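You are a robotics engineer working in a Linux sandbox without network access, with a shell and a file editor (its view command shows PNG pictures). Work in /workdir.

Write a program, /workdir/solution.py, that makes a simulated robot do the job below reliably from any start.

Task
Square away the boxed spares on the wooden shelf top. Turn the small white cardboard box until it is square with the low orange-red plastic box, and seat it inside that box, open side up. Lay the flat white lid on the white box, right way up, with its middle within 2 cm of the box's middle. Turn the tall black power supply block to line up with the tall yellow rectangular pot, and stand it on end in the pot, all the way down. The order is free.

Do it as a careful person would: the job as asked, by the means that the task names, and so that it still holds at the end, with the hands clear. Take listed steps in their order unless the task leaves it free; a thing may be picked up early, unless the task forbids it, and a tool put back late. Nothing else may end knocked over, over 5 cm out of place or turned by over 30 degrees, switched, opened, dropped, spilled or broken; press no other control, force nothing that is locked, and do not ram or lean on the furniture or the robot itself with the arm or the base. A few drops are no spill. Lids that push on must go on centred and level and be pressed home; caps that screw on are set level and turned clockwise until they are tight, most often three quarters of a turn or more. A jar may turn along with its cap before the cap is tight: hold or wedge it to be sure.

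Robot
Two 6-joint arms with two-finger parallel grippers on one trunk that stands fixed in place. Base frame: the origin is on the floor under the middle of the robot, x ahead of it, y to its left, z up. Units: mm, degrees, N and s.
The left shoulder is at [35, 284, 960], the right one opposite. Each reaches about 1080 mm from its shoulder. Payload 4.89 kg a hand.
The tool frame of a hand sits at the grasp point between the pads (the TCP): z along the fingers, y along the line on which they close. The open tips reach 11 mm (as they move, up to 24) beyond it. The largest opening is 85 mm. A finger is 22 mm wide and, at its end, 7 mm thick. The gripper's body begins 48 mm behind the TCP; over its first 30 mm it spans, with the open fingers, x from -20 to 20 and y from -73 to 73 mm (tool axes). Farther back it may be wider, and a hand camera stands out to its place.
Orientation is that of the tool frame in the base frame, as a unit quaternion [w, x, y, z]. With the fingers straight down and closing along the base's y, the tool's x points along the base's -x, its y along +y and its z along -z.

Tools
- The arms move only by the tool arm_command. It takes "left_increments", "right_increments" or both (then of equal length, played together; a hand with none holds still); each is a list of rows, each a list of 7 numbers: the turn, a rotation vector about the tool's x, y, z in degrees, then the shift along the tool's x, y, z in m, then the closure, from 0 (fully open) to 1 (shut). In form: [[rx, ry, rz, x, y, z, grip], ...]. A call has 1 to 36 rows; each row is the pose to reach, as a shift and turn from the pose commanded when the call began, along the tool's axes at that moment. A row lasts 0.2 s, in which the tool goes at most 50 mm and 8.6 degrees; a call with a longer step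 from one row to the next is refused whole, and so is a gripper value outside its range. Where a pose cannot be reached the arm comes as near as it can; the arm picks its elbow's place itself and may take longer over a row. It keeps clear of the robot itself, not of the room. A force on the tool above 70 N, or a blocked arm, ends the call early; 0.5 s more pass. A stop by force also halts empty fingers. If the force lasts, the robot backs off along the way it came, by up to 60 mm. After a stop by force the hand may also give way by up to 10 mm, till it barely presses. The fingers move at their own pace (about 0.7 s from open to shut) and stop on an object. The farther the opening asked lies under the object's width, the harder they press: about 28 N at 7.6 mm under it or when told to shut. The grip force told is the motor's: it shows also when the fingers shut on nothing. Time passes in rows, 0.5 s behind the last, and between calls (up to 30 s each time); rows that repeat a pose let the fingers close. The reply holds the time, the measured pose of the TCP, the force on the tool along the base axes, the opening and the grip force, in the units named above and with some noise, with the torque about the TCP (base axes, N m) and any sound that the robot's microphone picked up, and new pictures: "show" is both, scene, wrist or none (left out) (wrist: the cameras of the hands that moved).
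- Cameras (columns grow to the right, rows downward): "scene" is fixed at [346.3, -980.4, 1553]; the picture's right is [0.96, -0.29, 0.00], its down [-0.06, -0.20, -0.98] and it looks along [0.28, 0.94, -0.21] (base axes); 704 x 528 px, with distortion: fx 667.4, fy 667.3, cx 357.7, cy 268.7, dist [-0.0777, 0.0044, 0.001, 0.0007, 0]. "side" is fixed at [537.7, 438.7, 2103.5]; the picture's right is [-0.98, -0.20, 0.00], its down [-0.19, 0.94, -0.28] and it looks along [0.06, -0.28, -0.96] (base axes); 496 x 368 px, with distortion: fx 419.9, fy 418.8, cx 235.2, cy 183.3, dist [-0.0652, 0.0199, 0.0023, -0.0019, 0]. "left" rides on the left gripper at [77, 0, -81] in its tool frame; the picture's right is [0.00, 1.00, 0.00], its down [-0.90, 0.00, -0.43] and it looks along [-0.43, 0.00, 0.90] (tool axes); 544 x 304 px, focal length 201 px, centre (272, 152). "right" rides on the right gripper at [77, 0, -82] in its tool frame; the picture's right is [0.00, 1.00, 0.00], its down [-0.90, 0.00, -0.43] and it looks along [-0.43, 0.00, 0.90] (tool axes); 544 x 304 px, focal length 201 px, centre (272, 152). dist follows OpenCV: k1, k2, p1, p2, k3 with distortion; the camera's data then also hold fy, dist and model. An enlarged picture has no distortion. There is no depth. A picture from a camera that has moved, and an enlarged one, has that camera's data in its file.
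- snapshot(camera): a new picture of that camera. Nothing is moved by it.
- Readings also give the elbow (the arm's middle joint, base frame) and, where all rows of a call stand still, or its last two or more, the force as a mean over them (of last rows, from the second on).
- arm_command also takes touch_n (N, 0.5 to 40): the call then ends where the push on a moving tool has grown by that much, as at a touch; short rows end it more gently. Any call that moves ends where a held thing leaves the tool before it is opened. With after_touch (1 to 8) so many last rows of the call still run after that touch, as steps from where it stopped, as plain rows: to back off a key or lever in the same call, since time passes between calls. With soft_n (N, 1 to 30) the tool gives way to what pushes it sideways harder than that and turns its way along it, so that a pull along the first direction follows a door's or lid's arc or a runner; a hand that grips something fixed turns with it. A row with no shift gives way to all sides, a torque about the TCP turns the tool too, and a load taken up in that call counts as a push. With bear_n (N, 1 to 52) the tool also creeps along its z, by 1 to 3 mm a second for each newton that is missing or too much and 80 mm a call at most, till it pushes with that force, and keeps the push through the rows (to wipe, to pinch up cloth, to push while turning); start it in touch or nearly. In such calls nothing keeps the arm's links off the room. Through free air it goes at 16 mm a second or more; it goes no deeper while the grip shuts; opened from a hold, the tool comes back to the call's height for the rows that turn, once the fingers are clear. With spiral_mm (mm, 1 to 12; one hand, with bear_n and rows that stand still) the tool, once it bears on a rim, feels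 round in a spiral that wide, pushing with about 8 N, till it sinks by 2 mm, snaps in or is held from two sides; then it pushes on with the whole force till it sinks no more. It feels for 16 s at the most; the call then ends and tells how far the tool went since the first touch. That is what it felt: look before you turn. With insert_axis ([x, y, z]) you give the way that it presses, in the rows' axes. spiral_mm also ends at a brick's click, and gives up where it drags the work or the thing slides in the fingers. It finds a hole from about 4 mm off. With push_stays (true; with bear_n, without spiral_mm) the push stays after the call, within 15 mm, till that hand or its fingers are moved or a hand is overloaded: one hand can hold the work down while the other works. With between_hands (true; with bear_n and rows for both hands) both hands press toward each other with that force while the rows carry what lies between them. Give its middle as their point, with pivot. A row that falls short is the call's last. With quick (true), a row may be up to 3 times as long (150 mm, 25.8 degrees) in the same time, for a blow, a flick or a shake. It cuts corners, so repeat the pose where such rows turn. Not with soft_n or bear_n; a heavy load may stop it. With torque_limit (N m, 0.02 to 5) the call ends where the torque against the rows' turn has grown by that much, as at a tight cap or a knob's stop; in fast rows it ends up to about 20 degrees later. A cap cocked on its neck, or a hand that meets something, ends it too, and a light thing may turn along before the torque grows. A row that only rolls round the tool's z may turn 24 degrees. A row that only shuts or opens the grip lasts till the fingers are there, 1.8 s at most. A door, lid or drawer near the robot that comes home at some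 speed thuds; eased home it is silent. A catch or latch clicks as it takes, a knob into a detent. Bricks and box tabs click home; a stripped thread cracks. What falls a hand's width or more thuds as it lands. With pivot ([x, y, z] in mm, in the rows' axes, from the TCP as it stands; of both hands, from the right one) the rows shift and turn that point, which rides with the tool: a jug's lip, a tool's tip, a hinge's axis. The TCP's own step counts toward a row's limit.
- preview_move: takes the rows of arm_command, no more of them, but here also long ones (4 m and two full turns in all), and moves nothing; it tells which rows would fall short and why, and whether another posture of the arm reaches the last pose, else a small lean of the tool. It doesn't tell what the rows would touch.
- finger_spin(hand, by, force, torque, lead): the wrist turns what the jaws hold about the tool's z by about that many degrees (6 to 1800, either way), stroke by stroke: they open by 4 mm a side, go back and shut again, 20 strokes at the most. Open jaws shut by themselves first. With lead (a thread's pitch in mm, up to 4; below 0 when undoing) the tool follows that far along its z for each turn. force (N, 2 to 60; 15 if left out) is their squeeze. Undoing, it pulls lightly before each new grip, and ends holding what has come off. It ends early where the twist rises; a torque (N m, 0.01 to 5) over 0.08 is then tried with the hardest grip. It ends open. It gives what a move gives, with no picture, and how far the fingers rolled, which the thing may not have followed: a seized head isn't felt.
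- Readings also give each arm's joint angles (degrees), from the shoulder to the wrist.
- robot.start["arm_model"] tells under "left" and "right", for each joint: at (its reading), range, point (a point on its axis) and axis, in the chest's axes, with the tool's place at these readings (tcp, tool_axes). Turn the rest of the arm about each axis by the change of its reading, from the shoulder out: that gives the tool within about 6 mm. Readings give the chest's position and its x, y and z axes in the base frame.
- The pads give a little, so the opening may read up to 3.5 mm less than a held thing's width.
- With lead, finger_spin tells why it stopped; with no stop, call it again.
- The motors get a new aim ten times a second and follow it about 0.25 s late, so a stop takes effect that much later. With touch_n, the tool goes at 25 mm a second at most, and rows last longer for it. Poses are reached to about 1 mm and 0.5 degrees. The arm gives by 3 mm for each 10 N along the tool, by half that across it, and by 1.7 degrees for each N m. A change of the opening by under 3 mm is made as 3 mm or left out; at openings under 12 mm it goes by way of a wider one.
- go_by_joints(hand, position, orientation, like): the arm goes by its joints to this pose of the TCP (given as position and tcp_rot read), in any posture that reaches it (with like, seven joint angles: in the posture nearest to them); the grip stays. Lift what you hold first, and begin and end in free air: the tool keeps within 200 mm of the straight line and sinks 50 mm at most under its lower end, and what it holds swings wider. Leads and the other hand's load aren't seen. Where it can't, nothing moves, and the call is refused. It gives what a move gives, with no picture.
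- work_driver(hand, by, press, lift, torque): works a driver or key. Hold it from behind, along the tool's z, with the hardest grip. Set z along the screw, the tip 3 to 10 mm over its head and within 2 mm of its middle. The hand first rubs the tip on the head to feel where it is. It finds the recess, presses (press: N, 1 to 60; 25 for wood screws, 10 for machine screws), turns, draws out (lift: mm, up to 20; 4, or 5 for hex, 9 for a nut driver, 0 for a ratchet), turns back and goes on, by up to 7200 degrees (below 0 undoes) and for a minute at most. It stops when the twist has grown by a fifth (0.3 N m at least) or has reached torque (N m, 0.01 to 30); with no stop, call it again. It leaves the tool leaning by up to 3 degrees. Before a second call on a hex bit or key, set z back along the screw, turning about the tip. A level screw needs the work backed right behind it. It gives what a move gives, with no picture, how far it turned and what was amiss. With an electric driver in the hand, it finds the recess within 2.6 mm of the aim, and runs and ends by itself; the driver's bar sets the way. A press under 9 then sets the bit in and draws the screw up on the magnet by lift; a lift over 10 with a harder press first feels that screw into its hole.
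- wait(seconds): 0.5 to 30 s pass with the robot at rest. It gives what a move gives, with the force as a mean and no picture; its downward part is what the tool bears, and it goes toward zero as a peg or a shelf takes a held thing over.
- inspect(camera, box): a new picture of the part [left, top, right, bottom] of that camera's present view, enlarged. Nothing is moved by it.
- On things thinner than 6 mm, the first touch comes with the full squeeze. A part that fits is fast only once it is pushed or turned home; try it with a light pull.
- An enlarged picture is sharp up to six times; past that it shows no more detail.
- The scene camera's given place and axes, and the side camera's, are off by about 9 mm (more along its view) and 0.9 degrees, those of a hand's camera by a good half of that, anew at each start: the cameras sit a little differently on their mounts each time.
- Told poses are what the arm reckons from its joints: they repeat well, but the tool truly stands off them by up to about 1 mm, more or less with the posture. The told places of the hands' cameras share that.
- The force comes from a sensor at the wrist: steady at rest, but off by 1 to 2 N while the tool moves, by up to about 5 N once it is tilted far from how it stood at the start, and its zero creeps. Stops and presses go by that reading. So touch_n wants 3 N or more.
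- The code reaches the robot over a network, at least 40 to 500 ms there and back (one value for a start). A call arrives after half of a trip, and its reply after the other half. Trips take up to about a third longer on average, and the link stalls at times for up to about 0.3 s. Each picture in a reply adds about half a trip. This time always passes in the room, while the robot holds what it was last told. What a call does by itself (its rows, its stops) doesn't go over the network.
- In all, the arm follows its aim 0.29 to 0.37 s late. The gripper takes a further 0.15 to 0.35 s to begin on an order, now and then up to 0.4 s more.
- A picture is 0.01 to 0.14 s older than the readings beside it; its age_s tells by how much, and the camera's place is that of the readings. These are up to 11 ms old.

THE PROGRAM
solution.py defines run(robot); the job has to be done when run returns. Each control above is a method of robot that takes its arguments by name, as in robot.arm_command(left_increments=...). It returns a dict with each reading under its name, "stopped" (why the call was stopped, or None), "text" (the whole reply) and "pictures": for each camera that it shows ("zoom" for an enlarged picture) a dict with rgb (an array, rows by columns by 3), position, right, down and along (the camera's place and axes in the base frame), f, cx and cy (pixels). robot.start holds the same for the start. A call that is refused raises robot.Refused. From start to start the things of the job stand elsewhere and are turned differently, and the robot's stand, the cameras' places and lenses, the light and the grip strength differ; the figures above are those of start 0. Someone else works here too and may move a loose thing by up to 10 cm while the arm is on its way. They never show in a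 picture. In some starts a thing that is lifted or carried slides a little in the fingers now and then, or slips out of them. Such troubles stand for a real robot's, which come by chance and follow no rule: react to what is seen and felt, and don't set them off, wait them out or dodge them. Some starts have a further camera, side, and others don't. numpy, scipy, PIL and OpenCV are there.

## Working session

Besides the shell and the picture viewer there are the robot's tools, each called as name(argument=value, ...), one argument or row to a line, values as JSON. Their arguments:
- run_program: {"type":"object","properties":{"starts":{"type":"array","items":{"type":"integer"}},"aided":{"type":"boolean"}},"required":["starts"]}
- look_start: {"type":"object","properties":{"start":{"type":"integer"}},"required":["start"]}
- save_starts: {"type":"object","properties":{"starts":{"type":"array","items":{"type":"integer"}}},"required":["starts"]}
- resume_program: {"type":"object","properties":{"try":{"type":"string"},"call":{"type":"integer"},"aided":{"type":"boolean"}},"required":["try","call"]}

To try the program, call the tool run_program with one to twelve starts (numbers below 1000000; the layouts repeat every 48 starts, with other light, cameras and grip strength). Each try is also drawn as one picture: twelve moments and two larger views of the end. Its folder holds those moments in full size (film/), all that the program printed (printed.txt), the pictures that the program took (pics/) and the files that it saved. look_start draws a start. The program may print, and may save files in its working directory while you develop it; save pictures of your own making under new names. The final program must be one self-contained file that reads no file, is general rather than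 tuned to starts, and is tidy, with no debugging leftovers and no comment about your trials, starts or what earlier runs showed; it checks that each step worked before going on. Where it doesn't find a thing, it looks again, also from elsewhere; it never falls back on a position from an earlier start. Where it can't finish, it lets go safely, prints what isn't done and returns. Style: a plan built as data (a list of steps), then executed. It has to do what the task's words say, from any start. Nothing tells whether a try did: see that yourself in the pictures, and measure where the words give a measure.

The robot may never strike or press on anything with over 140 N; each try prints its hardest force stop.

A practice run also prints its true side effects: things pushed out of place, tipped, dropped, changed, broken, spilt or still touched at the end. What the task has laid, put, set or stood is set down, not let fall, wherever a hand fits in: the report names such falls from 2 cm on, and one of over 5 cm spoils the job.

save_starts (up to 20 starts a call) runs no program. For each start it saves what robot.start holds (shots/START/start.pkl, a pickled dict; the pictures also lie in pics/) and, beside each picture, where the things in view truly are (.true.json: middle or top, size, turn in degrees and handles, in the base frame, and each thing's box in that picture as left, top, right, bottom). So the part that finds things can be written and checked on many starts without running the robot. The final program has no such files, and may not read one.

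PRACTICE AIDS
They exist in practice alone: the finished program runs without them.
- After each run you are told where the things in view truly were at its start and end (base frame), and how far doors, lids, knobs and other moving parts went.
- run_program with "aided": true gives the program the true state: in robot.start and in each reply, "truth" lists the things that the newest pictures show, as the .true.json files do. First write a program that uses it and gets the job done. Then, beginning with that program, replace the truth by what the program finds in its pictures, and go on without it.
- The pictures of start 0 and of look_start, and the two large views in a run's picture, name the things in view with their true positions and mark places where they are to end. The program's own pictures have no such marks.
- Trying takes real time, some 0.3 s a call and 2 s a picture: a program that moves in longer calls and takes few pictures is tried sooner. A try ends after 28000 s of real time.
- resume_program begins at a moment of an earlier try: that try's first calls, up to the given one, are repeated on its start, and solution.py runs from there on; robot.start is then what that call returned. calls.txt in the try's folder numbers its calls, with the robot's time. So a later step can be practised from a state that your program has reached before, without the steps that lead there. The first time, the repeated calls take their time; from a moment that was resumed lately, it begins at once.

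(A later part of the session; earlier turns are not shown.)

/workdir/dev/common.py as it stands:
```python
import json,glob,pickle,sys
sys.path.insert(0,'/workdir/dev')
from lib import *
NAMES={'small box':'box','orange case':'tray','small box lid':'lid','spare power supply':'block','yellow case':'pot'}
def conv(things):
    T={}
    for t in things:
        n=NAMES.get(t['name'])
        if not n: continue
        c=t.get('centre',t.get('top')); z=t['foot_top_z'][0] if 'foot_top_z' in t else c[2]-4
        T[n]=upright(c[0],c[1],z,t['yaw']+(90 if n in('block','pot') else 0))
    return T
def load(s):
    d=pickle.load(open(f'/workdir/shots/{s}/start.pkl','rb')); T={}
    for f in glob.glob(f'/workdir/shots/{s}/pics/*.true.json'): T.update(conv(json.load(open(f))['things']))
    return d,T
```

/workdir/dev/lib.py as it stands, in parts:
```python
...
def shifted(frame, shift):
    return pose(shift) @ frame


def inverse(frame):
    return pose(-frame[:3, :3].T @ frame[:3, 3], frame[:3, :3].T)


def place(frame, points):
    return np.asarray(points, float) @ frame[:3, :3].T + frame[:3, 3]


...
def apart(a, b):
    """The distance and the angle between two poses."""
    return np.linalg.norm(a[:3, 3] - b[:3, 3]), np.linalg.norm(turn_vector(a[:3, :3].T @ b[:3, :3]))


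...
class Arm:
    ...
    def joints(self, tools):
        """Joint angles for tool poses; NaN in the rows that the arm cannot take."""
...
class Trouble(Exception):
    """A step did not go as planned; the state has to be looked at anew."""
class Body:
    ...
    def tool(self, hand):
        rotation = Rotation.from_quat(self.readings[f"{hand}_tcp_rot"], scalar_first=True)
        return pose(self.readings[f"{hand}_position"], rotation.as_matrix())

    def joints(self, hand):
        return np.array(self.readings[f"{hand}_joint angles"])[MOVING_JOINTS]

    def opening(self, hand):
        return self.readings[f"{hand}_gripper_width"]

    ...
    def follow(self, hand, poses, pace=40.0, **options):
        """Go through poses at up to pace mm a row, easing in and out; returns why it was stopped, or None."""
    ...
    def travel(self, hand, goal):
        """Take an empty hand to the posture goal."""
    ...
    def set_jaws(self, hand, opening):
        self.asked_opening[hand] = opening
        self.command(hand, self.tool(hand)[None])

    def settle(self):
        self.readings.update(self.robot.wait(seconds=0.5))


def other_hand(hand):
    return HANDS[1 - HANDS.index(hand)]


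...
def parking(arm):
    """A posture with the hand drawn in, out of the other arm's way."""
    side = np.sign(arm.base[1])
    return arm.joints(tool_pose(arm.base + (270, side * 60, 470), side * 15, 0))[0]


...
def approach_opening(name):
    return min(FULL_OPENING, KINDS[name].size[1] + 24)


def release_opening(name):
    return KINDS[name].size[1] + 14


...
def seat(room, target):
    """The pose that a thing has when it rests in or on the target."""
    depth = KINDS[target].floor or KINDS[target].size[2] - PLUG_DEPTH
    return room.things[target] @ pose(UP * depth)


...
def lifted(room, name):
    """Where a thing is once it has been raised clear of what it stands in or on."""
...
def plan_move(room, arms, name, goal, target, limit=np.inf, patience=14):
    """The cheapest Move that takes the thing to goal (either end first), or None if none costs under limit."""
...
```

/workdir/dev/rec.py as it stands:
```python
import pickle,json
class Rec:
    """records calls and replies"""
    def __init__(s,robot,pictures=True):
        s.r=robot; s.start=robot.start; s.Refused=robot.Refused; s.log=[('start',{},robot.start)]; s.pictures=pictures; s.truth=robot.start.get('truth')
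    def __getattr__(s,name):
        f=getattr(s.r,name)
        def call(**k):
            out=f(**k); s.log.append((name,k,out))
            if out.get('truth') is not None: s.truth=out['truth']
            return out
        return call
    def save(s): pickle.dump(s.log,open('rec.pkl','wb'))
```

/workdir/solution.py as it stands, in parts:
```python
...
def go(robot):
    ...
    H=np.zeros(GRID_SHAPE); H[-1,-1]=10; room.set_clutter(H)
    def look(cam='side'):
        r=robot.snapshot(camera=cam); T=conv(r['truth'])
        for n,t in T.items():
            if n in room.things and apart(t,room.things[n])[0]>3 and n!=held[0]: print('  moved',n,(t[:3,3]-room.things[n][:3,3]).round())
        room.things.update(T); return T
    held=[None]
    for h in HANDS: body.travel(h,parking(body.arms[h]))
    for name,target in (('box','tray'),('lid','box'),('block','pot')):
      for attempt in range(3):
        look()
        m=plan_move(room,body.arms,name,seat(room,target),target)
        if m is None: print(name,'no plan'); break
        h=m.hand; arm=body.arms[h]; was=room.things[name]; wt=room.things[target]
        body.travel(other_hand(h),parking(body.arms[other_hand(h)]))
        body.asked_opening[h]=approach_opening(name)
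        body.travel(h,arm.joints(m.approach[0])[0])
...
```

run_program(
  starts=[2,3,5,9,14,28],
  aided=true,
)

```text
start 2: the program ran to its end; ended at 135 s after 67 calls; force stops 0; side effects: none; picture: runs/006_start2/film.png
truly, at the start (base frame, mm): small box middle [689.0, 263.0, 1142.0], turned -39.0 degrees; orange case top [670.0, 38.0, 1104.0], turned 58.0 degrees; small box lid middle [666.0, 425.0, 1105.0], turned 15.0 degrees; spare power supply middle [769.0, -188.0, 1197.0], turned -156.0 degrees; yellow case top [849.0, -86.0, 1104.0], turned -71.0 degrees; plastic box middle [670.0, 38.0, 1127.0], turned 58.0 degrees
truly, at the end (base frame, mm): small box middle [671.0, 38.0, 1146.0], turned 59.0 degrees; orange case top [670.0, 37.0, 1104.0], turned 58.0 degrees; small box lid middle [670.0, 37.0, 1191.0], turned 58.0 degrees; spare power supply middle [852.0, -86.0, 1201.0], turned -71.0 degrees
box left t 21 w 58.9 F 15.8 load [-1.   0.3 -0.7] slid (array([ 1., -0., -0.]), 0) slid (array([ 1.,  0., -1.]), 0) w 58.9 down stopped in row 17 (left hand): the force on the tool changed by as much as was asked; the commanded pose now lies on the row's line, as far along as the tool got [ 0.2 -0.7 -1.6] [-3.6  0.9  1.8] end [ 1.  1. -0.]
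lid left t 63 w 59.9 F 21.6 load [ 0.4  0.2 -0.9] slid (array([-1., -0., -0.]), 0) slid (array([-1., -1., -1.]), 1) w 59.9 down stopped in row 7 (left hand): the force on the tool changed by as much as was asked; the commanded pose now lies on the row's line, as far along as the tool got [-0.6 -0.8  5.6] [ 0.   0.8 -1.3] end [-1. -2. -0.]
block right t 102 w 66.1 F 38.6 load [-0.2 -0.8 -6.8] slid (array([ 0., -1., -1.]), 0) slid (array([ 2.,  1., -2.]), 0) w 65.5 down stopped in row 32 (right hand): the force on the tool changed by as much as was asked; the commanded pose now lies on the row's line, as far along as the tool got [ 1.5 -0.3  1.6] [-0.1 -4.2 -6.2] end [ 3. -0.  0.]

start 3: the program ran to its end; ended at 126 s after 68 calls; force stops 0; side effects: none; picture: runs/006_start3/film.png
truly, at the start (base frame, mm): small box middle [624.0, 118.0, 1142.0], turned 46.0 degrees; orange case top [734.0, 66.0, 1104.0], turned -41.0 degrees; small box lid middle [562.0, 357.0, 1105.0], turned 15.0 degrees; spare power supply middle [784.0, -70.0, 1197.0], turned -114.0 degrees; yellow case top [910.0, -3.0, 1104.0], turned -45.0 degrees
truly, at the end (base frame, mm): small box middle [735.0, 65.0, 1146.0], turned 139.0 degrees; orange case top [734.0, 67.0, 1104.0], turned -41.0 degrees; small box lid middle [735.0, 65.0, 1186.0], turned -41.0 degrees; spare power supply middle [909.0, -1.0, 1201.0], turned -45.0 degrees; yellow case top [910.0, -3.0, 1104.0], turned -45.0 degrees
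  moved box [47. 36.  0.]
moved at pre
box left t 27 w 58.8 F 12.5 load [-0.2  0.6 -0.9] slid (array([-1.,  0., -1.]), 0) slid (array([ 1., -0., -1.]), 1) w 58.8 down stopped in row 17 (left hand): the force on the tool changed by as much as was asked; the commanded pose now lies on the row's line, as far along as the tool got [ 0.6 -0.2  0.6] [0.3 0.6 0.4] end [ 1. -0. -0.]
lid left t 58 w 60.1 F 19.0 load [-0.4  0.3 -0.8] slid (array([ 0., -0.,  0.]), 0) slid (array([-0., -0., -1.]), 0) w 60.1 down stopped in row 7 (left hand): the force on the tool changed by as much as was asked; the commanded pose now lies on the row's line, as far along as the tool got [-0.  -1.   2.3] [-0.5  0.2 -1.1] end [ 0. -1. -0.]
block right t 93 w 61.9 F 29.5 load [ 0.  -0.4 -6.4] slid (array([ 1., -0., -1.]), 0) slid (array([-0.,  1., -1.]), 1) w 61.5 down stopped in row 32 (right hand): the force on the tool changed by as much as was asked; the commanded pose now lies on the row's line, as far along as the tool got [-1.3  0.9  0.7] [-0.6  0.7  0. ] end [-1.  2.  0.]

start 5: the program ran to its end; ended at 66 s after 35 calls; force stops 0; side effects: none; picture: runs/006_start5/film.png
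truly, at the start (base frame, mm): small box middle [595.0, 198.0, 1142.0], turned -55.0 degrees; orange case top [758.0, 77.0, 1104.0], turned -122.0 degrees; small box lid middle [605.0, 358.0, 1105.0], turned 15.0 degrees; spare power supply middle [829.0, -121.0, 1197.0], turned -55.0 degrees; yellow case top [910.0, -3.0, 1104.0], turned -45.0 degrees
truly, at the end (base frame, mm): small box middle [759.0, 78.0, 1146.0], turned 58.0 degrees; orange case top [758.0, 77.0, 1104.0], turned -122.0 degrees; small box lid middle [716.0, 176.0, 1105.0], turned 42.0 degrees; spare power supply middle [829.0, -121.0, 1197.0], turned -55.0 degrees; yellow case top [910.0, -3.0, 1104.0], turned -45.0 degrees; plastic box middle [758.0, 77.0, 1127.0], turned -122.0 degrees; empty spool middle [924.0, 234.0, 1255.0], turned 155.0 degrees; empty spool middle [957.0, 234.0, 1193.0], turned 55.0 degrees; empty spool middle [834.0, 410.0, 1199.0], turned -149.0 degrees; empty spool middle [952.0, 234.0, 1131.0], turned -25.0 degrees; storage pot middle [910.0, -3.0, 1165.0], turned -45.0 degrees; printed clip middle [1120.0, 179.0, 1163.0], turned 122.0 degrees; printed clip middle [1120.0, 179.0, 1129.0], turned 118.0 degrees; printed clip middle [1128.0, 211.0, 1146.0], turned 34.0 degrees; printed clip middle [1140.0, 191.0, 1163.0], turned 125.0 degrees; printed clip middle [1128.0, 211.0, 1112.0], turned 35.0 degrees
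box left t 18 w 59.6 F 9.9 load [ 0.1 -0.9 -0.6] slid (array([ 1., -1., -2.]), 1) slid (array([ 1.,  2., -7.]), 2) w 59.2 down stopped in row 17 (left hand): the force on the tool changed by as much as was asked; the commanded pose now lies on the row's line, as far along as the tool got [0.9 0.6 3.6] [ 2.5 -1.5  1.3] end [1. 1. 0.]
lid right t 59 w 60.1 F 21.6 load [ 0.7 -0.9 -0.4] slid (array([ 1., -0.,  0.]), 1) trouble the right hand did not get there: stopped in row 14 (right hand): the held thing left the tool; the commanded pose is now the measured one

start 9: the program ran to its end; ended at 112 s after 68 calls; force stops 0; side effects: none; picture: runs/006_start9/film.png
truly, at the start (base frame, mm): small box middle [786.0, 146.0, 1142.0], turned 137.0 degrees; orange case top [684.0, -21.0, 1104.0], turned -8.0 degrees; small box lid middle [643.0, 332.0, 1105.0], turned 15.0 degrees; spare power supply middle [788.0, -131.0, 1197.0], turned 144.0 degrees; yellow case top [910.0, -3.0, 1104.0], turned -45.0 degrees; plastic box middle [684.0, -21.0, 1127.0], turned -8.0 degrees
truly, at the end (base frame, mm): small box middle [684.0, -21.0, 1146.0], turned 172.0 degrees; orange case top [684.0, -20.0, 1104.0], turned -8.0 degrees; small box lid middle [685.0, -21.0, 1186.0], turned -8.0 degrees; spare power supply middle [909.0, -1.0, 1201.0], turned 135.0 degrees; yellow case top [910.0, -3.0, 1104.0], turned -45.0 degrees
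  moved box [ 30. -61.   0.]
moved at pre
box left t 21 w 58.8 F 15.0 load [ 0.3 -0.7 -1.2] slid (array([ 0.,  0., -1.]), 0) slid (array([ 1.,  0., -1.]), 0) w 58.8 down stopped in row 17 (left hand): the force on the tool changed by as much as was asked; the commanded pose now lies on the row's line, as far along as the tool got [-0.4  0.2  0.6] [-0.1 -1.1 -0.8] end [ 0. -0. -0.]
lid left t 50 w 60.0 F 24.0 load [ 0.  -0.3 -1.1] slid (array([ 1.,  1., -1.]), 0) slid (array([ 1., -0., -2.]), 1) w 60.0 down stopped in row 8 (left hand): the force on the tool changed by as much as was asked; the commanded pose now lies on the row's line, as far along as the tool got [0.1 0.5 4.8] [-0.6 -0.6  1.8] end [ 1.  0. -0.]
block right t 84 w 63.6 F 36.0 load [ 0.6  0.2 -5.9] slid (array([-1.,  1., -1.]), 0) slid (array([ 1.,  2., -0.]), 0) w 63.2 down stopped in row 32 (right hand): the force on the tool changed by as much as was asked; the commanded pose now lies on the row's line, as far along as the tool got [-0.9  0.1  0.2] [ 0.2  0.1 -2.9] end [-1.  2.  0.]

start 14: the program ran to its end; ended at 116 s after 67 calls; force stops 0; side effects: none; picture: runs/006_start14/film.png
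truly, at the start (base frame, mm): small box middle [645.0, 187.0, 1142.0], turned 30.0 degrees; orange case top [774.0, 133.0, 1104.0], turned 129.0 degrees; small box lid middle [637.0, 448.0, 1105.0], turned 15.0 degrees; spare power supply middle [734.0, -7.0, 1197.0], turned -160.0 degrees; yellow case top [929.0, -2.0, 1104.0], turned 42.0 degrees
truly, at the end (base frame, mm): small box middle [774.0, 132.0, 1146.0], turned 129.0 degrees; small box lid middle [773.0, 131.0, 1191.0], turned -51.0 degrees; spare power supply middle [921.0, 2.0, 1201.0], turned -138.0 degrees; yellow case top [929.0, -2.0, 1104.0], turned 42.0 degrees
box left t 20 w 58.9 F 10.8 load [-0.3  0.  -1. ] slid (array([ 1., -1., -1.]), 1) slid (array([ 0., -1., -5.]), 1) w 58.9 down stopped in row 17 (left hand): the force on the tool changed by as much as was asked; the commanded pose now lies on the row's line, as far along as the tool got [0.2 0.2 4.8] [ 0.4 -0.9 -0.9] end [ 0. -1. -0.]
lid left t 56 w 60.1 F 17.3 load [ 0.4  0.  -1.1] slid (array([ 0., -1.,  1.]), 0) slid (array([-0., -1., -1.]), 0) w 60.1 down stopped in row 7 (left hand): the force on the tool changed by as much as was asked; the commanded pose now lies on the row's line, as far along as the tool got [-0.7 -0.3  7.5] [ 0.6 -0.7  0.6] end [-1. -1. -0.]
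block left t 86 w 54.2 F 27.0 load [ 0.1  0.4 -5.6] slid (array([-1., -0.,  0.]), 0) slid (array([-11.,  11.,  -6.]), 2) w 53.6 down stopped in row 32 (left hand): the force on the tool changed by as much as was asked; the commanded pose now lies on the row's line, as far along as the tool got [-1.2 -0.8  5.4] [-0.1 -0.3 -2.8] end [-8.  4. -0.]

start 28: the program ran to its end; ended at 114 s after 67 calls; force stops 0; side effects: none; picture: runs/006_start28/film.png
truly, at the start (base frame, mm): small box middle [748.0, 118.0, 1142.0], turned -105.0 degrees; orange case top [814.0, -111.0, 1104.0], turned -125.0 degrees; small box lid middle [689.0, 266.0, 1105.0], turned 15.0 degrees; spare power supply middle [869.0, -278.0, 1197.0], turned 120.0 degrees; yellow case top [970.0, -184.0, 1104.0], turned 144.0 degrees
truly, at the end (base frame, mm): small box middle [816.0, -112.0, 1146.0], turned -124.0 degrees; small box lid middle [816.0, -112.0, 1186.0], turned 57.0 degrees; spare power supply middle [970.0, -183.0, 1201.0], turned 144.0 degrees
box right t 21 w 58.8 F 12.1 load [ 0.2  0.4 -0.8] slid (array([ 1.,  1., -0.]), 0) slid (array([ 0., -0., -0.]), 0) w 58.8 down stopped in row 17 (right hand): the force on the tool changed by as much as was asked; the commanded pose now lies on the row's line, as far along as the tool got [ 1.   0.  -0.6] [ 0.1 -0.3  0.2] end [ 2. -0.  0.]
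lid right t 53 w 59.8 F 17.6 load [ 0.4  0.3 -0.5] slid (array([-1., -0., -1.]), 0) slid (array([ 0., -0., -1.]), 0) w 59.8 down stopped in row 8 (right hand): the force on the tool changed by as much as was asked; the commanded pose now lies on the row's line, as far along as the tool got [-0.6  0.3  2.8] [0.4 1.8 0.7] end [ 0. -1.  0.]
block right t 86 w 52.8 F 21.9 load [ 0.3  0.  -6.2] slid (array([1., 1., 0.]), 0) slid (array([-12., -16., -10.]), 11) w 52.8 down stopped in row 33 (right hand): the force on the tool changed by as much as was asked; the commanded pose now lies on the row's line, as far along as the tool got [-0.4  0.2  0.4] [ 0.5  1.  -3.1] end [0. 1. 0.]
```

View /workdir/runs/006_start2/film.png

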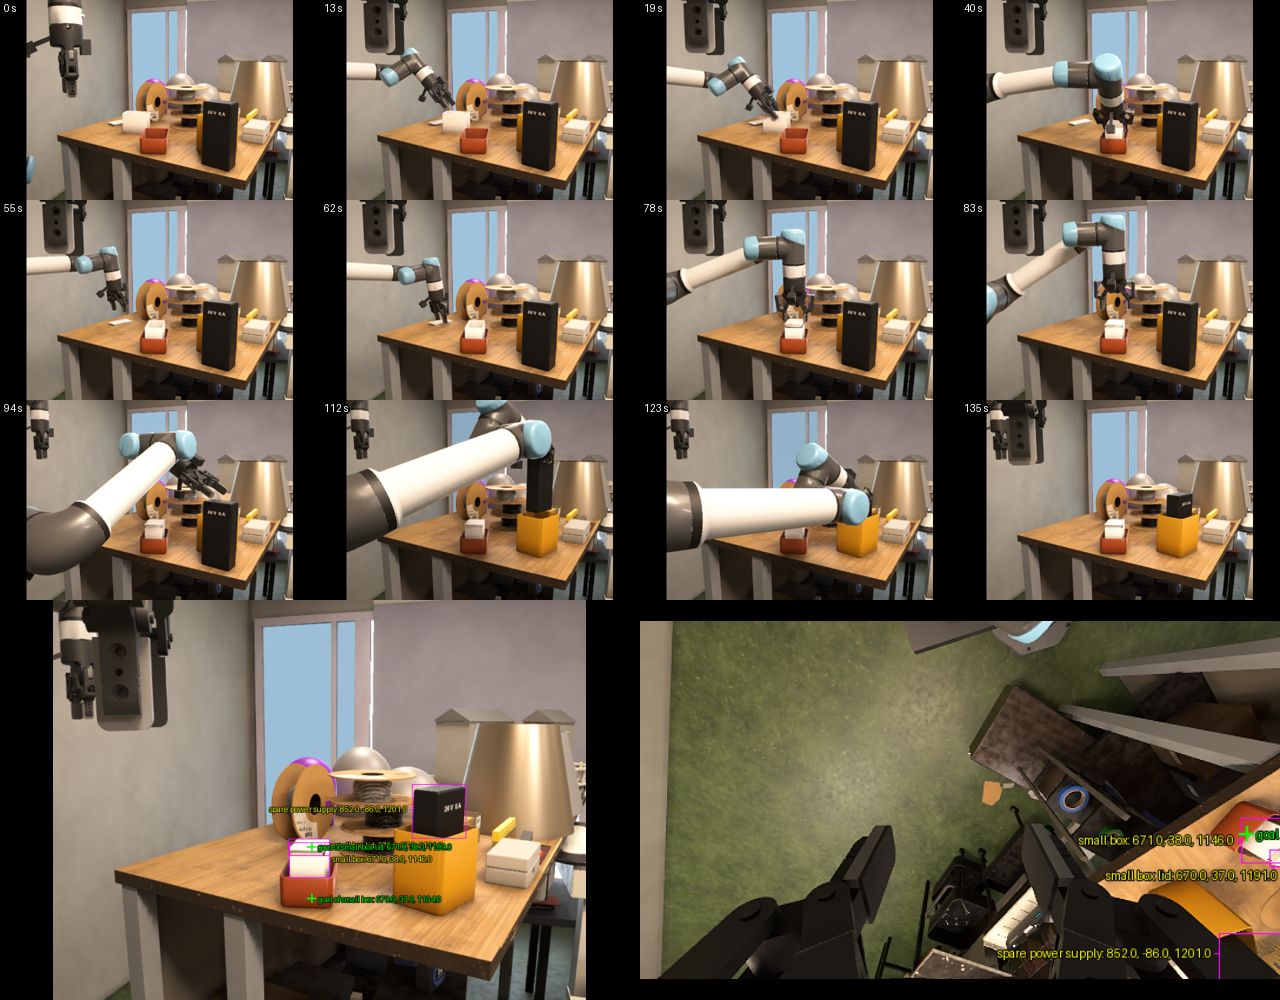

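```bash
cd /workdir && ls runs/006_start2 runs/006_start2/pics runs/006_start2/film; python - <<'E'
import pickle
L=pickle.load(open('runs/006_start5/rec.pkl','rb'))
for n,k,o in L[-8:]:
    print(n,{a:(len(b) if isinstance(b,list) else b) for a,b in k.items()},o.get('time_s'),o.get('right_position'),[ (t['name'],t.get('centre'),t.get('tilt')) for t in o.get('truth',[]) if 'lid' in t['name']])
print(L[-1][2]['text'][:1500]); print(L[-1][2].keys())
E
```

```text
runs/006_start2:
calls.txt
film
film.png
pics
printed.txt
rec.pkl
solution.py

runs/006_start2/film:
00_0s.png
01_13s.png
02_19s.png
03_40s.png
04_55s.png
05_62s.png
06_78s.png
07_83s.png
08_94s.png
09_112s.png
10_123s.png
11_135s.png

runs/006_start2/pics:
000_left.json
000_left.png
000_right.json
000_right.png
000_scene.json
000_scene.png
000_side.json
000_side.png
004_side.json
004_side.png
008_side.json
008_side.png
010_side.json
010_side.png
016_left.json
016_left.png
020_left.json
020_left.png
021_side.json
021_side.png
029_side.json
029_side.png
030_side.json
030_side.png
034_side.json
034_side.png
036_side.json
036_side.png
042_left.json
042_left.png
046_left.json
046_left.png
047_side.json
047_side.png
054_side.json
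054_side.png
056_side.json
056_side.png
061_side.json
061_side.png
063_side.json
063_side.png
069_right.json
069_right.png
073_right.json
073_right.png
074_side.json
074_side.png
081_side.json
081_side.png
arm_command {'right_increments': 9, 'touch_n': 8} 56.0 [600.7, 356.7, 1125.6] [('small box lid', [605.0, 358.0, 1105.0], 0), ('box lid', [673.0, 345.0, 715.0], 0)]
snapshot {'camera': 'side'} None None [('small box lid', [605.0, 358.0, 1105.0], 0), ('box lid', [673.0, 345.0, 715.0], 0)]
arm_command {'right_increments': 1} 58.1 [600.7, 356.8, 1125.4] [('small box lid', [605.0, 358.0, 1106.0], 0), ('box lid', [673.0, 345.0, 715.0], 0)]
wait {'seconds': 0.5} 59.2 [600.7, 356.8, 1125.4] [('small box lid', [605.0, 358.0, 1106.0], 0), ('box lid', [673.0, 345.0, 715.0], 0)]
arm_command {'right_increments': 5} 60.9 [601.4, 357.2, 1147.0] [('small box lid', [606.0, 358.0, 1127.0], 1), ('box lid', [673.0, 345.0, 715.0], 0)]
wait {'seconds': 0.5} 62.0 [601.5, 357.2, 1147.2] [('small box lid', [606.0, 358.0, 1127.0], 1), ('box lid', [673.0, 345.0, 715.0], 0)]
snapshot {'camera': 'right'} None None [('small box lid', [606.0, 358.0, 1127.0], 1)]
arm_command {'right_increments': 21} 65.5 [706.5, 167.4, 1256.7] [('small box lid', [716.0, 176.0, 1105.0], 0)]
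time_s: 65.5
left_position: [329.9, 481.2, 1426.8]
left_tcp_rot: [0.001, -0.13, 0.992, 0.0]
left_force: [-0.2, 0.0, 0.0]
left_moment: [-0.01, -0.02, 0.02]
left_gripper_width: 74.4
left_grasp_force: 0.0
left_joint angles: [-41.8, -15.3, 0.0, 55.6, 40.4, 89.9, -26.9]
left_elbow: [-19.2, 339.9, 1369.8]
right_position: [706.5, 167.4, 1256.7]
right_tcp_rot: [0.323, -0.31, 0.887, 0.114]
right_force: [2.0, 0.7, -0.1]
right_moment: [-0.01, 0.19, 0.06]
right_gripper_width: 55.7
right_grasp_force: 0.0
right_joint angles: [32.3, 34.9, 0.0, 44.9, 119.6, 85.9, -4.7]
right_elbow: [262.0, -284.0, 1308.9]
right joints allow a turn about the tool's z of: [180.0, -170.0]
chest position: [0.1, -0.1, 959.9]
chest axes: [[1.0, -0.0001, 0.0], [0.0001, 1.0, 0.0001], [0.0, -0.0001, 1.0]]
heard: thud
stopped in row 14 (right hand): the held thing left the tool; the commanded pose is now the measured one
dict_keys(['stopped', 'text', 'time_s', 'left_position', 'left_tcp_rot', 'left_force', 'left_moment', 'left_gripper_width', 'left_grasp_force', 'left_joint angles', 'left_elbow', 'right_position', 'right_tcp_rot', 'right_force', 'right_moment', 'right_gripper_width', 'right_grasp_force', 'right_joint angles', 'right_elbow', "right joints allow a turn about the tool's z of", 'chest position', 'chest axes', 'heard', 'stopped in row 14 (right hand)', 'truth', 'pictures'])
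```

```bash
cd /workdir && python - <<'E'
s=open('solution.py').read()
s=s[:s.index("    for name,target in")]+'''    log=open('log.txt','w')
    def P(*a): print(*a,file=log,flush=True)
    def tr(name):
        t=[x for x in robot.truth if NAMES.get(x['name'])==name]
        return t[0] if t else None
    for name,target in (('block','pot'),('box','tray'),('lid','box')):
      for attempt in range(3):
       try:
        held[0]=None
        look(); look('scene')
        if target not in room.things or (tr(name) and tr(name)['tilt']>10): P(name,'tilted/unknown'); break
        m=plan_move(room,body.arms,name,seat(room,target),target)
        if m is None: P(name,'no plan'); break
        h=m.hand; arm=body.arms[h]; was=room.things[name]; wt=room.things[target]
        body.travel(other_hand(h),parking(body.arms[other_hand(h)]))
        body.asked_opening[h]=approach_opening(name)
        body.travel(h,arm.joints(m.approach[0])[0])
        look()
        if apart(was,room.things[name])[0]>3: P('moved at pre'); continue
        st=body.follow(h,m.approach,pace=8,touch_n=8)
        look()
        if st or apart(was,room.things[name])[0]>3:
            P('moved in approach',st); body.go(h,m.approach[::-1],pace=15); continue
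        body.set_jaws(h,KINDS[name].size[1]-(9 if name=='block' else 5)); body.settle(); held[0]=name
        G=m.grasp.tool; t0=body.readings['time_s']; p0=body.tool(h)[:3,3]
        P(name,h,'t',round(t0),'w',body.opening(h),'F',body.readings[h+'_grasp_force'],f"tilt{np.degrees(np.arccos(-G[2,2]))*(1 if G[2,0]<0 else -1):.0f} b{np.hypot(*G[:2,3]):.0f} z{G[2,3]:.0f}")
        def rel(tag):
            t=tr(name)
            if t: P('  ',tag,(np.array(t['centre'])-place(body.tool(h)@inverse(G),UP*KINDS[name].size[2]/2)).round(), t['tilt'],body.opening(h))
        look(h)
        body.go(h,[lifted(room,name)@m.grasp.tool],pace=10); rel('lift')
        body.go(h,m.carry,pace=20); rel('carry'); look()
        goal=room.things[target]@inverse(wt)@m.goal
        d=goal@inverse(m.goal)@m.descent
        body.go(h,d[:1],pace=10); rel('hover')
        st=body.follow(h,[*d,shifted(d[-1],-4*UP)],pace=5,touch_n=5); rel('down')
        if st and 'left the tool' in st: raise Trouble(st)
        body.set_jaws(h,release_opening(name)); body.settle()
        body.go(h,goal@inverse(m.goal)@m.retreat[1:],pace=15)
        look(); t=tr(name); P('   end',(room.things[name][:3,3]-goal[:3,3]).round(1),t)
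        break
       except Trouble as e:
        P('TROUBLE',e,'after',body.readings['time_s']-t0,(body.tool(h)[:3,3]-p0).round()); body.settle(); look(); P('  ',tr(name)); print('drop' if 'left the' in str(e) else e,name,tr(name) and tr(name)['tilt'])
        body.set_jaws(h,85)
        body.follow(h,[shifted(body.tool(h),UP*60)],pace=10)
    for h in HANDS: body.travel(h,parking(body.arms[h]))
'''
open('solution.py','w').write(s)
E
```

```text
(no output)
```

run_program(
  starts=[6,10,12,13,16,17,19,20,22,23,24,25],
  aided=true,
)

```text
start 6: the program ran to its end; ended at 165 s after 84 calls; force stops 0; side effects: yellow case was pushed out of place; picture: runs/007_start6/film.png
truly, at the start (base frame, mm): small box middle [560.0, 163.0, 1142.0], turned -2.0 degrees; orange case top [706.0, -14.0, 1104.0], turned 124.0 degrees; small box lid middle [563.0, 377.0, 1105.0], turned 15.0 degrees; spare power supply middle [832.0, -107.0, 1197.0], turned -82.0 degrees; yellow case top [910.0, -3.0, 1104.0], turned -45.0 degrees; plastic box middle [706.0, -14.0, 1127.0], turned 124.0 degrees
truly, at the end (base frame, mm): small box middle [705.0, -14.0, 1146.0], turned -56.0 degrees; orange case top [705.0, -13.0, 1104.0], turned 124.0 degrees; small box lid middle [706.0, -14.0, 1186.0], turned -56.0 degrees; spare power supply middle [905.0, -7.0, 1197.0], turned -44.0 degrees; yellow case top [988.0, 64.0, 1104.0], turned -44.0 degrees
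  moved pot [78. 67.  0.]
drop block 0
  moved box [80.  8.  0.]
drop box 0

start 10: the program ran to its end; ended at 142 s after 80 calls; force stops 0; side effects: none; picture: runs/007_start10/film.png
truly, at the start (base frame, mm): small box middle [608.0, 99.0, 1142.0], turned -89.0 degrees; orange case top [741.0, 17.0, 1104.0], turned -9.0 degrees; small box lid middle [535.0, 272.0, 1105.0], turned 15.0 degrees; spare power supply middle [727.0, -167.0, 1197.0], turned -107.0 degrees; yellow case top [847.0, -110.0, 1104.0], turned -50.0 degrees
truly, at the end (base frame, mm): small box middle [742.0, 18.0, 1146.0], turned -9.0 degrees; orange case top [741.0, 17.0, 1104.0], turned -9.0 degrees; small box lid middle [741.0, 17.0, 1186.0], turned -9.0 degrees; spare power supply middle [840.0, -118.0, 1201.0], turned -50.0 degrees
drop block 0
  moved pot [-9. -9.  0.]

start 12: the program ran to its end; ended at 117 s after 58 calls; force stops 0; side effects: none; picture: runs/007_start12/film.png
truly, at the start (base frame, mm): small box middle [513.0, -318.0, 1142.0], turned -108.0 degrees; orange case top [565.0, -531.0, 1104.0], turned -14.0 degrees; small box lid middle [690.0, -182.0, 1105.0], turned -30.0 degrees; spare power supply middle [419.0, -715.0, 1197.0], turned -18.0 degrees; yellow case top [546.0, -675.0, 1104.0], turned -6.0 degrees; plastic box middle [565.0, -531.0, 1127.0], turned -14.0 degrees
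truly, at the end (base frame, mm): small box middle [565.0, -531.0, 1146.0], turned 166.0 degrees; orange case top [565.0, -531.0, 1104.0], turned -14.0 degrees; small box lid middle [564.0, -531.0, 1186.0], turned -14.0 degrees; spare power supply middle [546.0, -678.0, 1201.0], turned -6.0 degrees; plastic box middle [565.0, -531.0, 1127.0], turned -14.0 degrees; storage pot middle [546.0, -675.0, 1165.0], turned -6.0 degrees

start 13: the program ran to its end; ended at 100 s after 60 calls; force stops 0; side effects: yellow case was pushed out of place; picture: runs/007_start13/film.png
truly, at the start (base frame, mm): small box middle [553.0, 232.0, 1142.0], turned -176.0 degrees; orange case top [716.0, 133.0, 1104.0], turned -36.0 degrees; small box lid middle [637.0, 462.0, 1105.0], turned 15.0 degrees; spare power supply middle [774.0, -98.0, 1197.0], turned -45.0 degrees; yellow case top [874.0, 32.0, 1104.0], turned -45.0 degrees
truly, at the end (base frame, mm): small box middle [716.0, 134.0, 1146.0], turned 144.0 degrees; small box lid middle [717.0, 134.0, 1186.0], turned -35.0 degrees; spare power supply middle [870.0, 27.0, 1197.0], turned -45.0 degrees

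start 16: the program ran to its end; ended at 144 s after 82 calls; force stops 0; side effects: none; picture: runs/007_start16/film.png
truly, at the start (base frame, mm): small box middle [702.0, 198.0, 1142.0], turned 148.0 degrees; orange case top [691.0, -30.0, 1104.0], turned -158.0 degrees; small box lid middle [596.0, 346.0, 1105.0], turned 15.0 degrees; spare power supply middle [842.0, -120.0, 1197.0], turned -110.0 degrees; yellow case top [910.0, -3.0, 1104.0], turned -45.0 degrees; plastic box middle [691.0, -30.0, 1127.0], turned -158.0 degrees
truly, at the end (base frame, mm): small box middle [690.0, -30.0, 1146.0], turned -158.0 degrees; small box lid middle [689.0, -31.0, 1186.0], turned 22.0 degrees; spare power supply middle [908.0, -1.0, 1201.0], turned -44.0 degrees; yellow case top [909.0, -2.0, 1104.0], turned -45.0 degrees
drop block 0

start 17: the program ran to its end; ended at 106 s after 58 calls; force stops 0; side effects: none; picture: runs/007_start17/film.png
truly, at the start (base frame, mm): small box middle [598.0, 130.0, 1142.0], turned 41.0 degrees; orange case top [730.0, 50.0, 1104.0], turned 14.0 degrees; small box lid middle [585.0, 276.0, 1105.0], turned 15.0 degrees; spare power supply middle [787.0, -69.0, 1197.0], turned 151.0 degrees; yellow case top [910.0, -3.0, 1104.0], turned -45.0 degrees
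truly, at the end (base frame, mm): small box middle [730.0, 51.0, 1146.0], turned 14.0 degrees; orange case top [730.0, 50.0, 1104.0], turned 14.0 degrees; small box lid middle [729.0, 51.0, 1186.0], turned 14.0 degrees; spare power supply middle [911.0, -2.0, 1201.0], turned 136.0 degrees; yellow case top [910.0, -3.0, 1104.0], turned -45.0 degrees

start 19: the program ran to its end; ended at 177 s after 103 calls; force stops 0; side effects: none; picture: runs/007_start19/film.png
truly, at the start (base frame, mm): small box middle [558.0, 168.0, 1142.0], turned 124.0 degrees; orange case top [673.0, 74.0, 1104.0], turned -45.0 degrees; small box lid middle [546.0, 356.0, 1105.0], turned 15.0 degrees; spare power supply middle [706.0, -78.0, 1197.0], turned -87.0 degrees; yellow case top [834.0, 7.0, 1104.0], turned -32.0 degrees; plastic box middle [673.0, 74.0, 1127.0], turned -45.0 degrees
truly, at the end (base frame, mm): small box middle [673.0, 73.0, 1146.0], turned 135.0 degrees; orange case top [673.0, 74.0, 1104.0], turned -45.0 degrees; small box lid middle [672.0, 74.0, 1191.0], turned -45.0 degrees; spare power supply middle [835.0, 9.0, 1201.0], turned -31.0 degrees; yellow case top [835.0, 7.0, 1104.0], turned -32.0 degrees
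drop block 0
drop block 0

start 20: the program ran to its end; ended at 164 s after 98 calls; force stops 0; side effects: none; picture: runs/007_start20/film.png
truly, at the start (base frame, mm): small box middle [578.0, 212.0, 1142.0], turned 76.0 degrees; orange case top [721.0, 79.0, 1104.0], turned 180.0 degrees; small box lid middle [598.0, 477.0, 1105.0], turned 15.0 degrees; spare power supply middle [822.0, -109.0, 1197.0], turned -102.0 degrees; yellow case top [910.0, 68.0, 1104.0], turned -45.0 degrees
truly, at the end (base frame, mm): small box middle [720.0, 79.0, 1146.0], turned 0.0 degrees; orange case top [720.0, 79.0, 1104.0], turned 180.0 degrees; small box lid middle [720.0, 79.0, 1186.0], turned 0.0 degrees; spare power supply middle [910.0, 66.0, 1201.0], turned -45.0 degrees; yellow case top [909.0, 68.0, 1104.0], turned -45.0 degrees
drop block 0
drop lid 0

start 22: the program ran to its end; ended at 109 s after 61 calls; force stops 0; side effects: none; picture: runs/007_start22/film.png
truly, at the start (base frame, mm): small box middle [718.0, 172.0, 1142.0], turned -46.0 degrees; orange case top [671.0, -40.0, 1104.0], turned -24.0 degrees; small box lid middle [611.0, 325.0, 1105.0], turned 15.0 degrees; spare power supply middle [783.0, -123.0, 1197.0], turned 132.0 degrees; yellow case top [874.0, 32.0, 1104.0], turned -45.0 degrees; plastic box middle [671.0, -40.0, 1127.0], turned -24.0 degrees
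truly, at the end (base frame, mm): small box middle [670.0, -40.0, 1146.0], turned -24.0 degrees; orange case top [671.0, -40.0, 1104.0], turned -24.0 degrees; small box lid middle [670.0, -40.0, 1186.0], turned -24.0 degrees; spare power supply middle [875.0, 33.0, 1201.0], turned 135.0 degrees; yellow case top [874.0, 32.0, 1104.0], turned -45.0 degrees

start 23: the program ran to its end; ended at 134 s after 68 calls; force stops 0; side effects: yellow case was pushed out of place; picture: runs/007_start23/film.png
truly, at the start (base frame, mm): small box middle [572.0, 169.0, 1142.0], turned -36.0 degrees; orange case top [696.0, 6.0, 1104.0], turned -141.0 degrees; small box lid middle [563.0, 382.0, 1105.0], turned 15.0 degrees; spare power supply middle [856.0, -127.0, 1197.0], turned -117.0 degrees; yellow case top [910.0, -3.0, 1104.0], turned -45.0 degrees; plastic box middle [696.0, 6.0, 1127.0], turned -141.0 degrees
truly, at the end (base frame, mm): small box middle [696.0, 6.0, 1146.0], turned 39.0 degrees; small box lid middle [697.0, 7.0, 1191.0], turned 39.0 degrees; spare power supply middle [861.0, 80.0, 1197.0], turned -80.0 degrees; yellow case top [794.0, 147.0, 1104.0], turned -69.0 degrees
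  moved pot [-41.  83.   1.]
  moved pot [-75.  67.  -1.]
  moved lid [73. 38.  0.]

start 24: the program ran to its end; ended at 122 s after 62 calls; force stops 0; side effects: old spool was pushed out of place; picture: runs/007_start24/film.png
truly, at the start (base frame, mm): small box middle [590.0, 141.0, 1142.0], turned 95.0 degrees; orange case top [824.0, 51.0, 1104.0], turned -88.0 degrees; small box lid middle [573.0, 328.0, 1105.0], turned 15.0 degrees; spare power supply middle [844.0, -199.0, 1197.0], turned 100.0 degrees; yellow case top [945.0, -38.0, 1104.0], turned -45.0 degrees
truly, at the end (base frame, mm): small box middle [824.0, 51.0, 1146.0], turned 92.0 degrees; orange case top [825.0, 51.0, 1104.0], turned -88.0 degrees; small box lid middle [824.0, 51.0, 1186.0], turned 92.0 degrees; spare power supply middle [946.0, -39.0, 1201.0], turned 135.0 degrees
  moved box [ 55. -18.   0.]

start 25: the program ran to its end; ended at 126 s after 60 calls; force stops 0; side effects: none; picture: runs/007_start25/film.png
truly, at the start (base frame, mm): small box middle [621.0, 146.0, 1142.0], turned 90.0 degrees; orange case top [692.0, -1.0, 1104.0], turned 176.0 degrees; small box lid middle [588.0, 296.0, 1105.0], turned 15.0 degrees; spare power supply middle [859.0, -153.0, 1197.0], turned -24.0 degrees; yellow case top [945.0, -38.0, 1104.0], turned -45.0 degrees; plastic box middle [692.0, -1.0, 1127.0], turned 176.0 degrees
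truly, at the end (base frame, mm): small box middle [693.0, -1.0, 1146.0], turned 176.0 degrees; orange case top [691.0, -1.0, 1104.0], turned 176.0 degrees; small box lid middle [693.0, -1.0, 1186.0], turned -4.0 degrees; spare power supply middle [945.0, -38.0, 1201.0], turned -45.0 degrees; yellow case top [945.0, -38.0, 1104.0], turned -45.0 degrees
```

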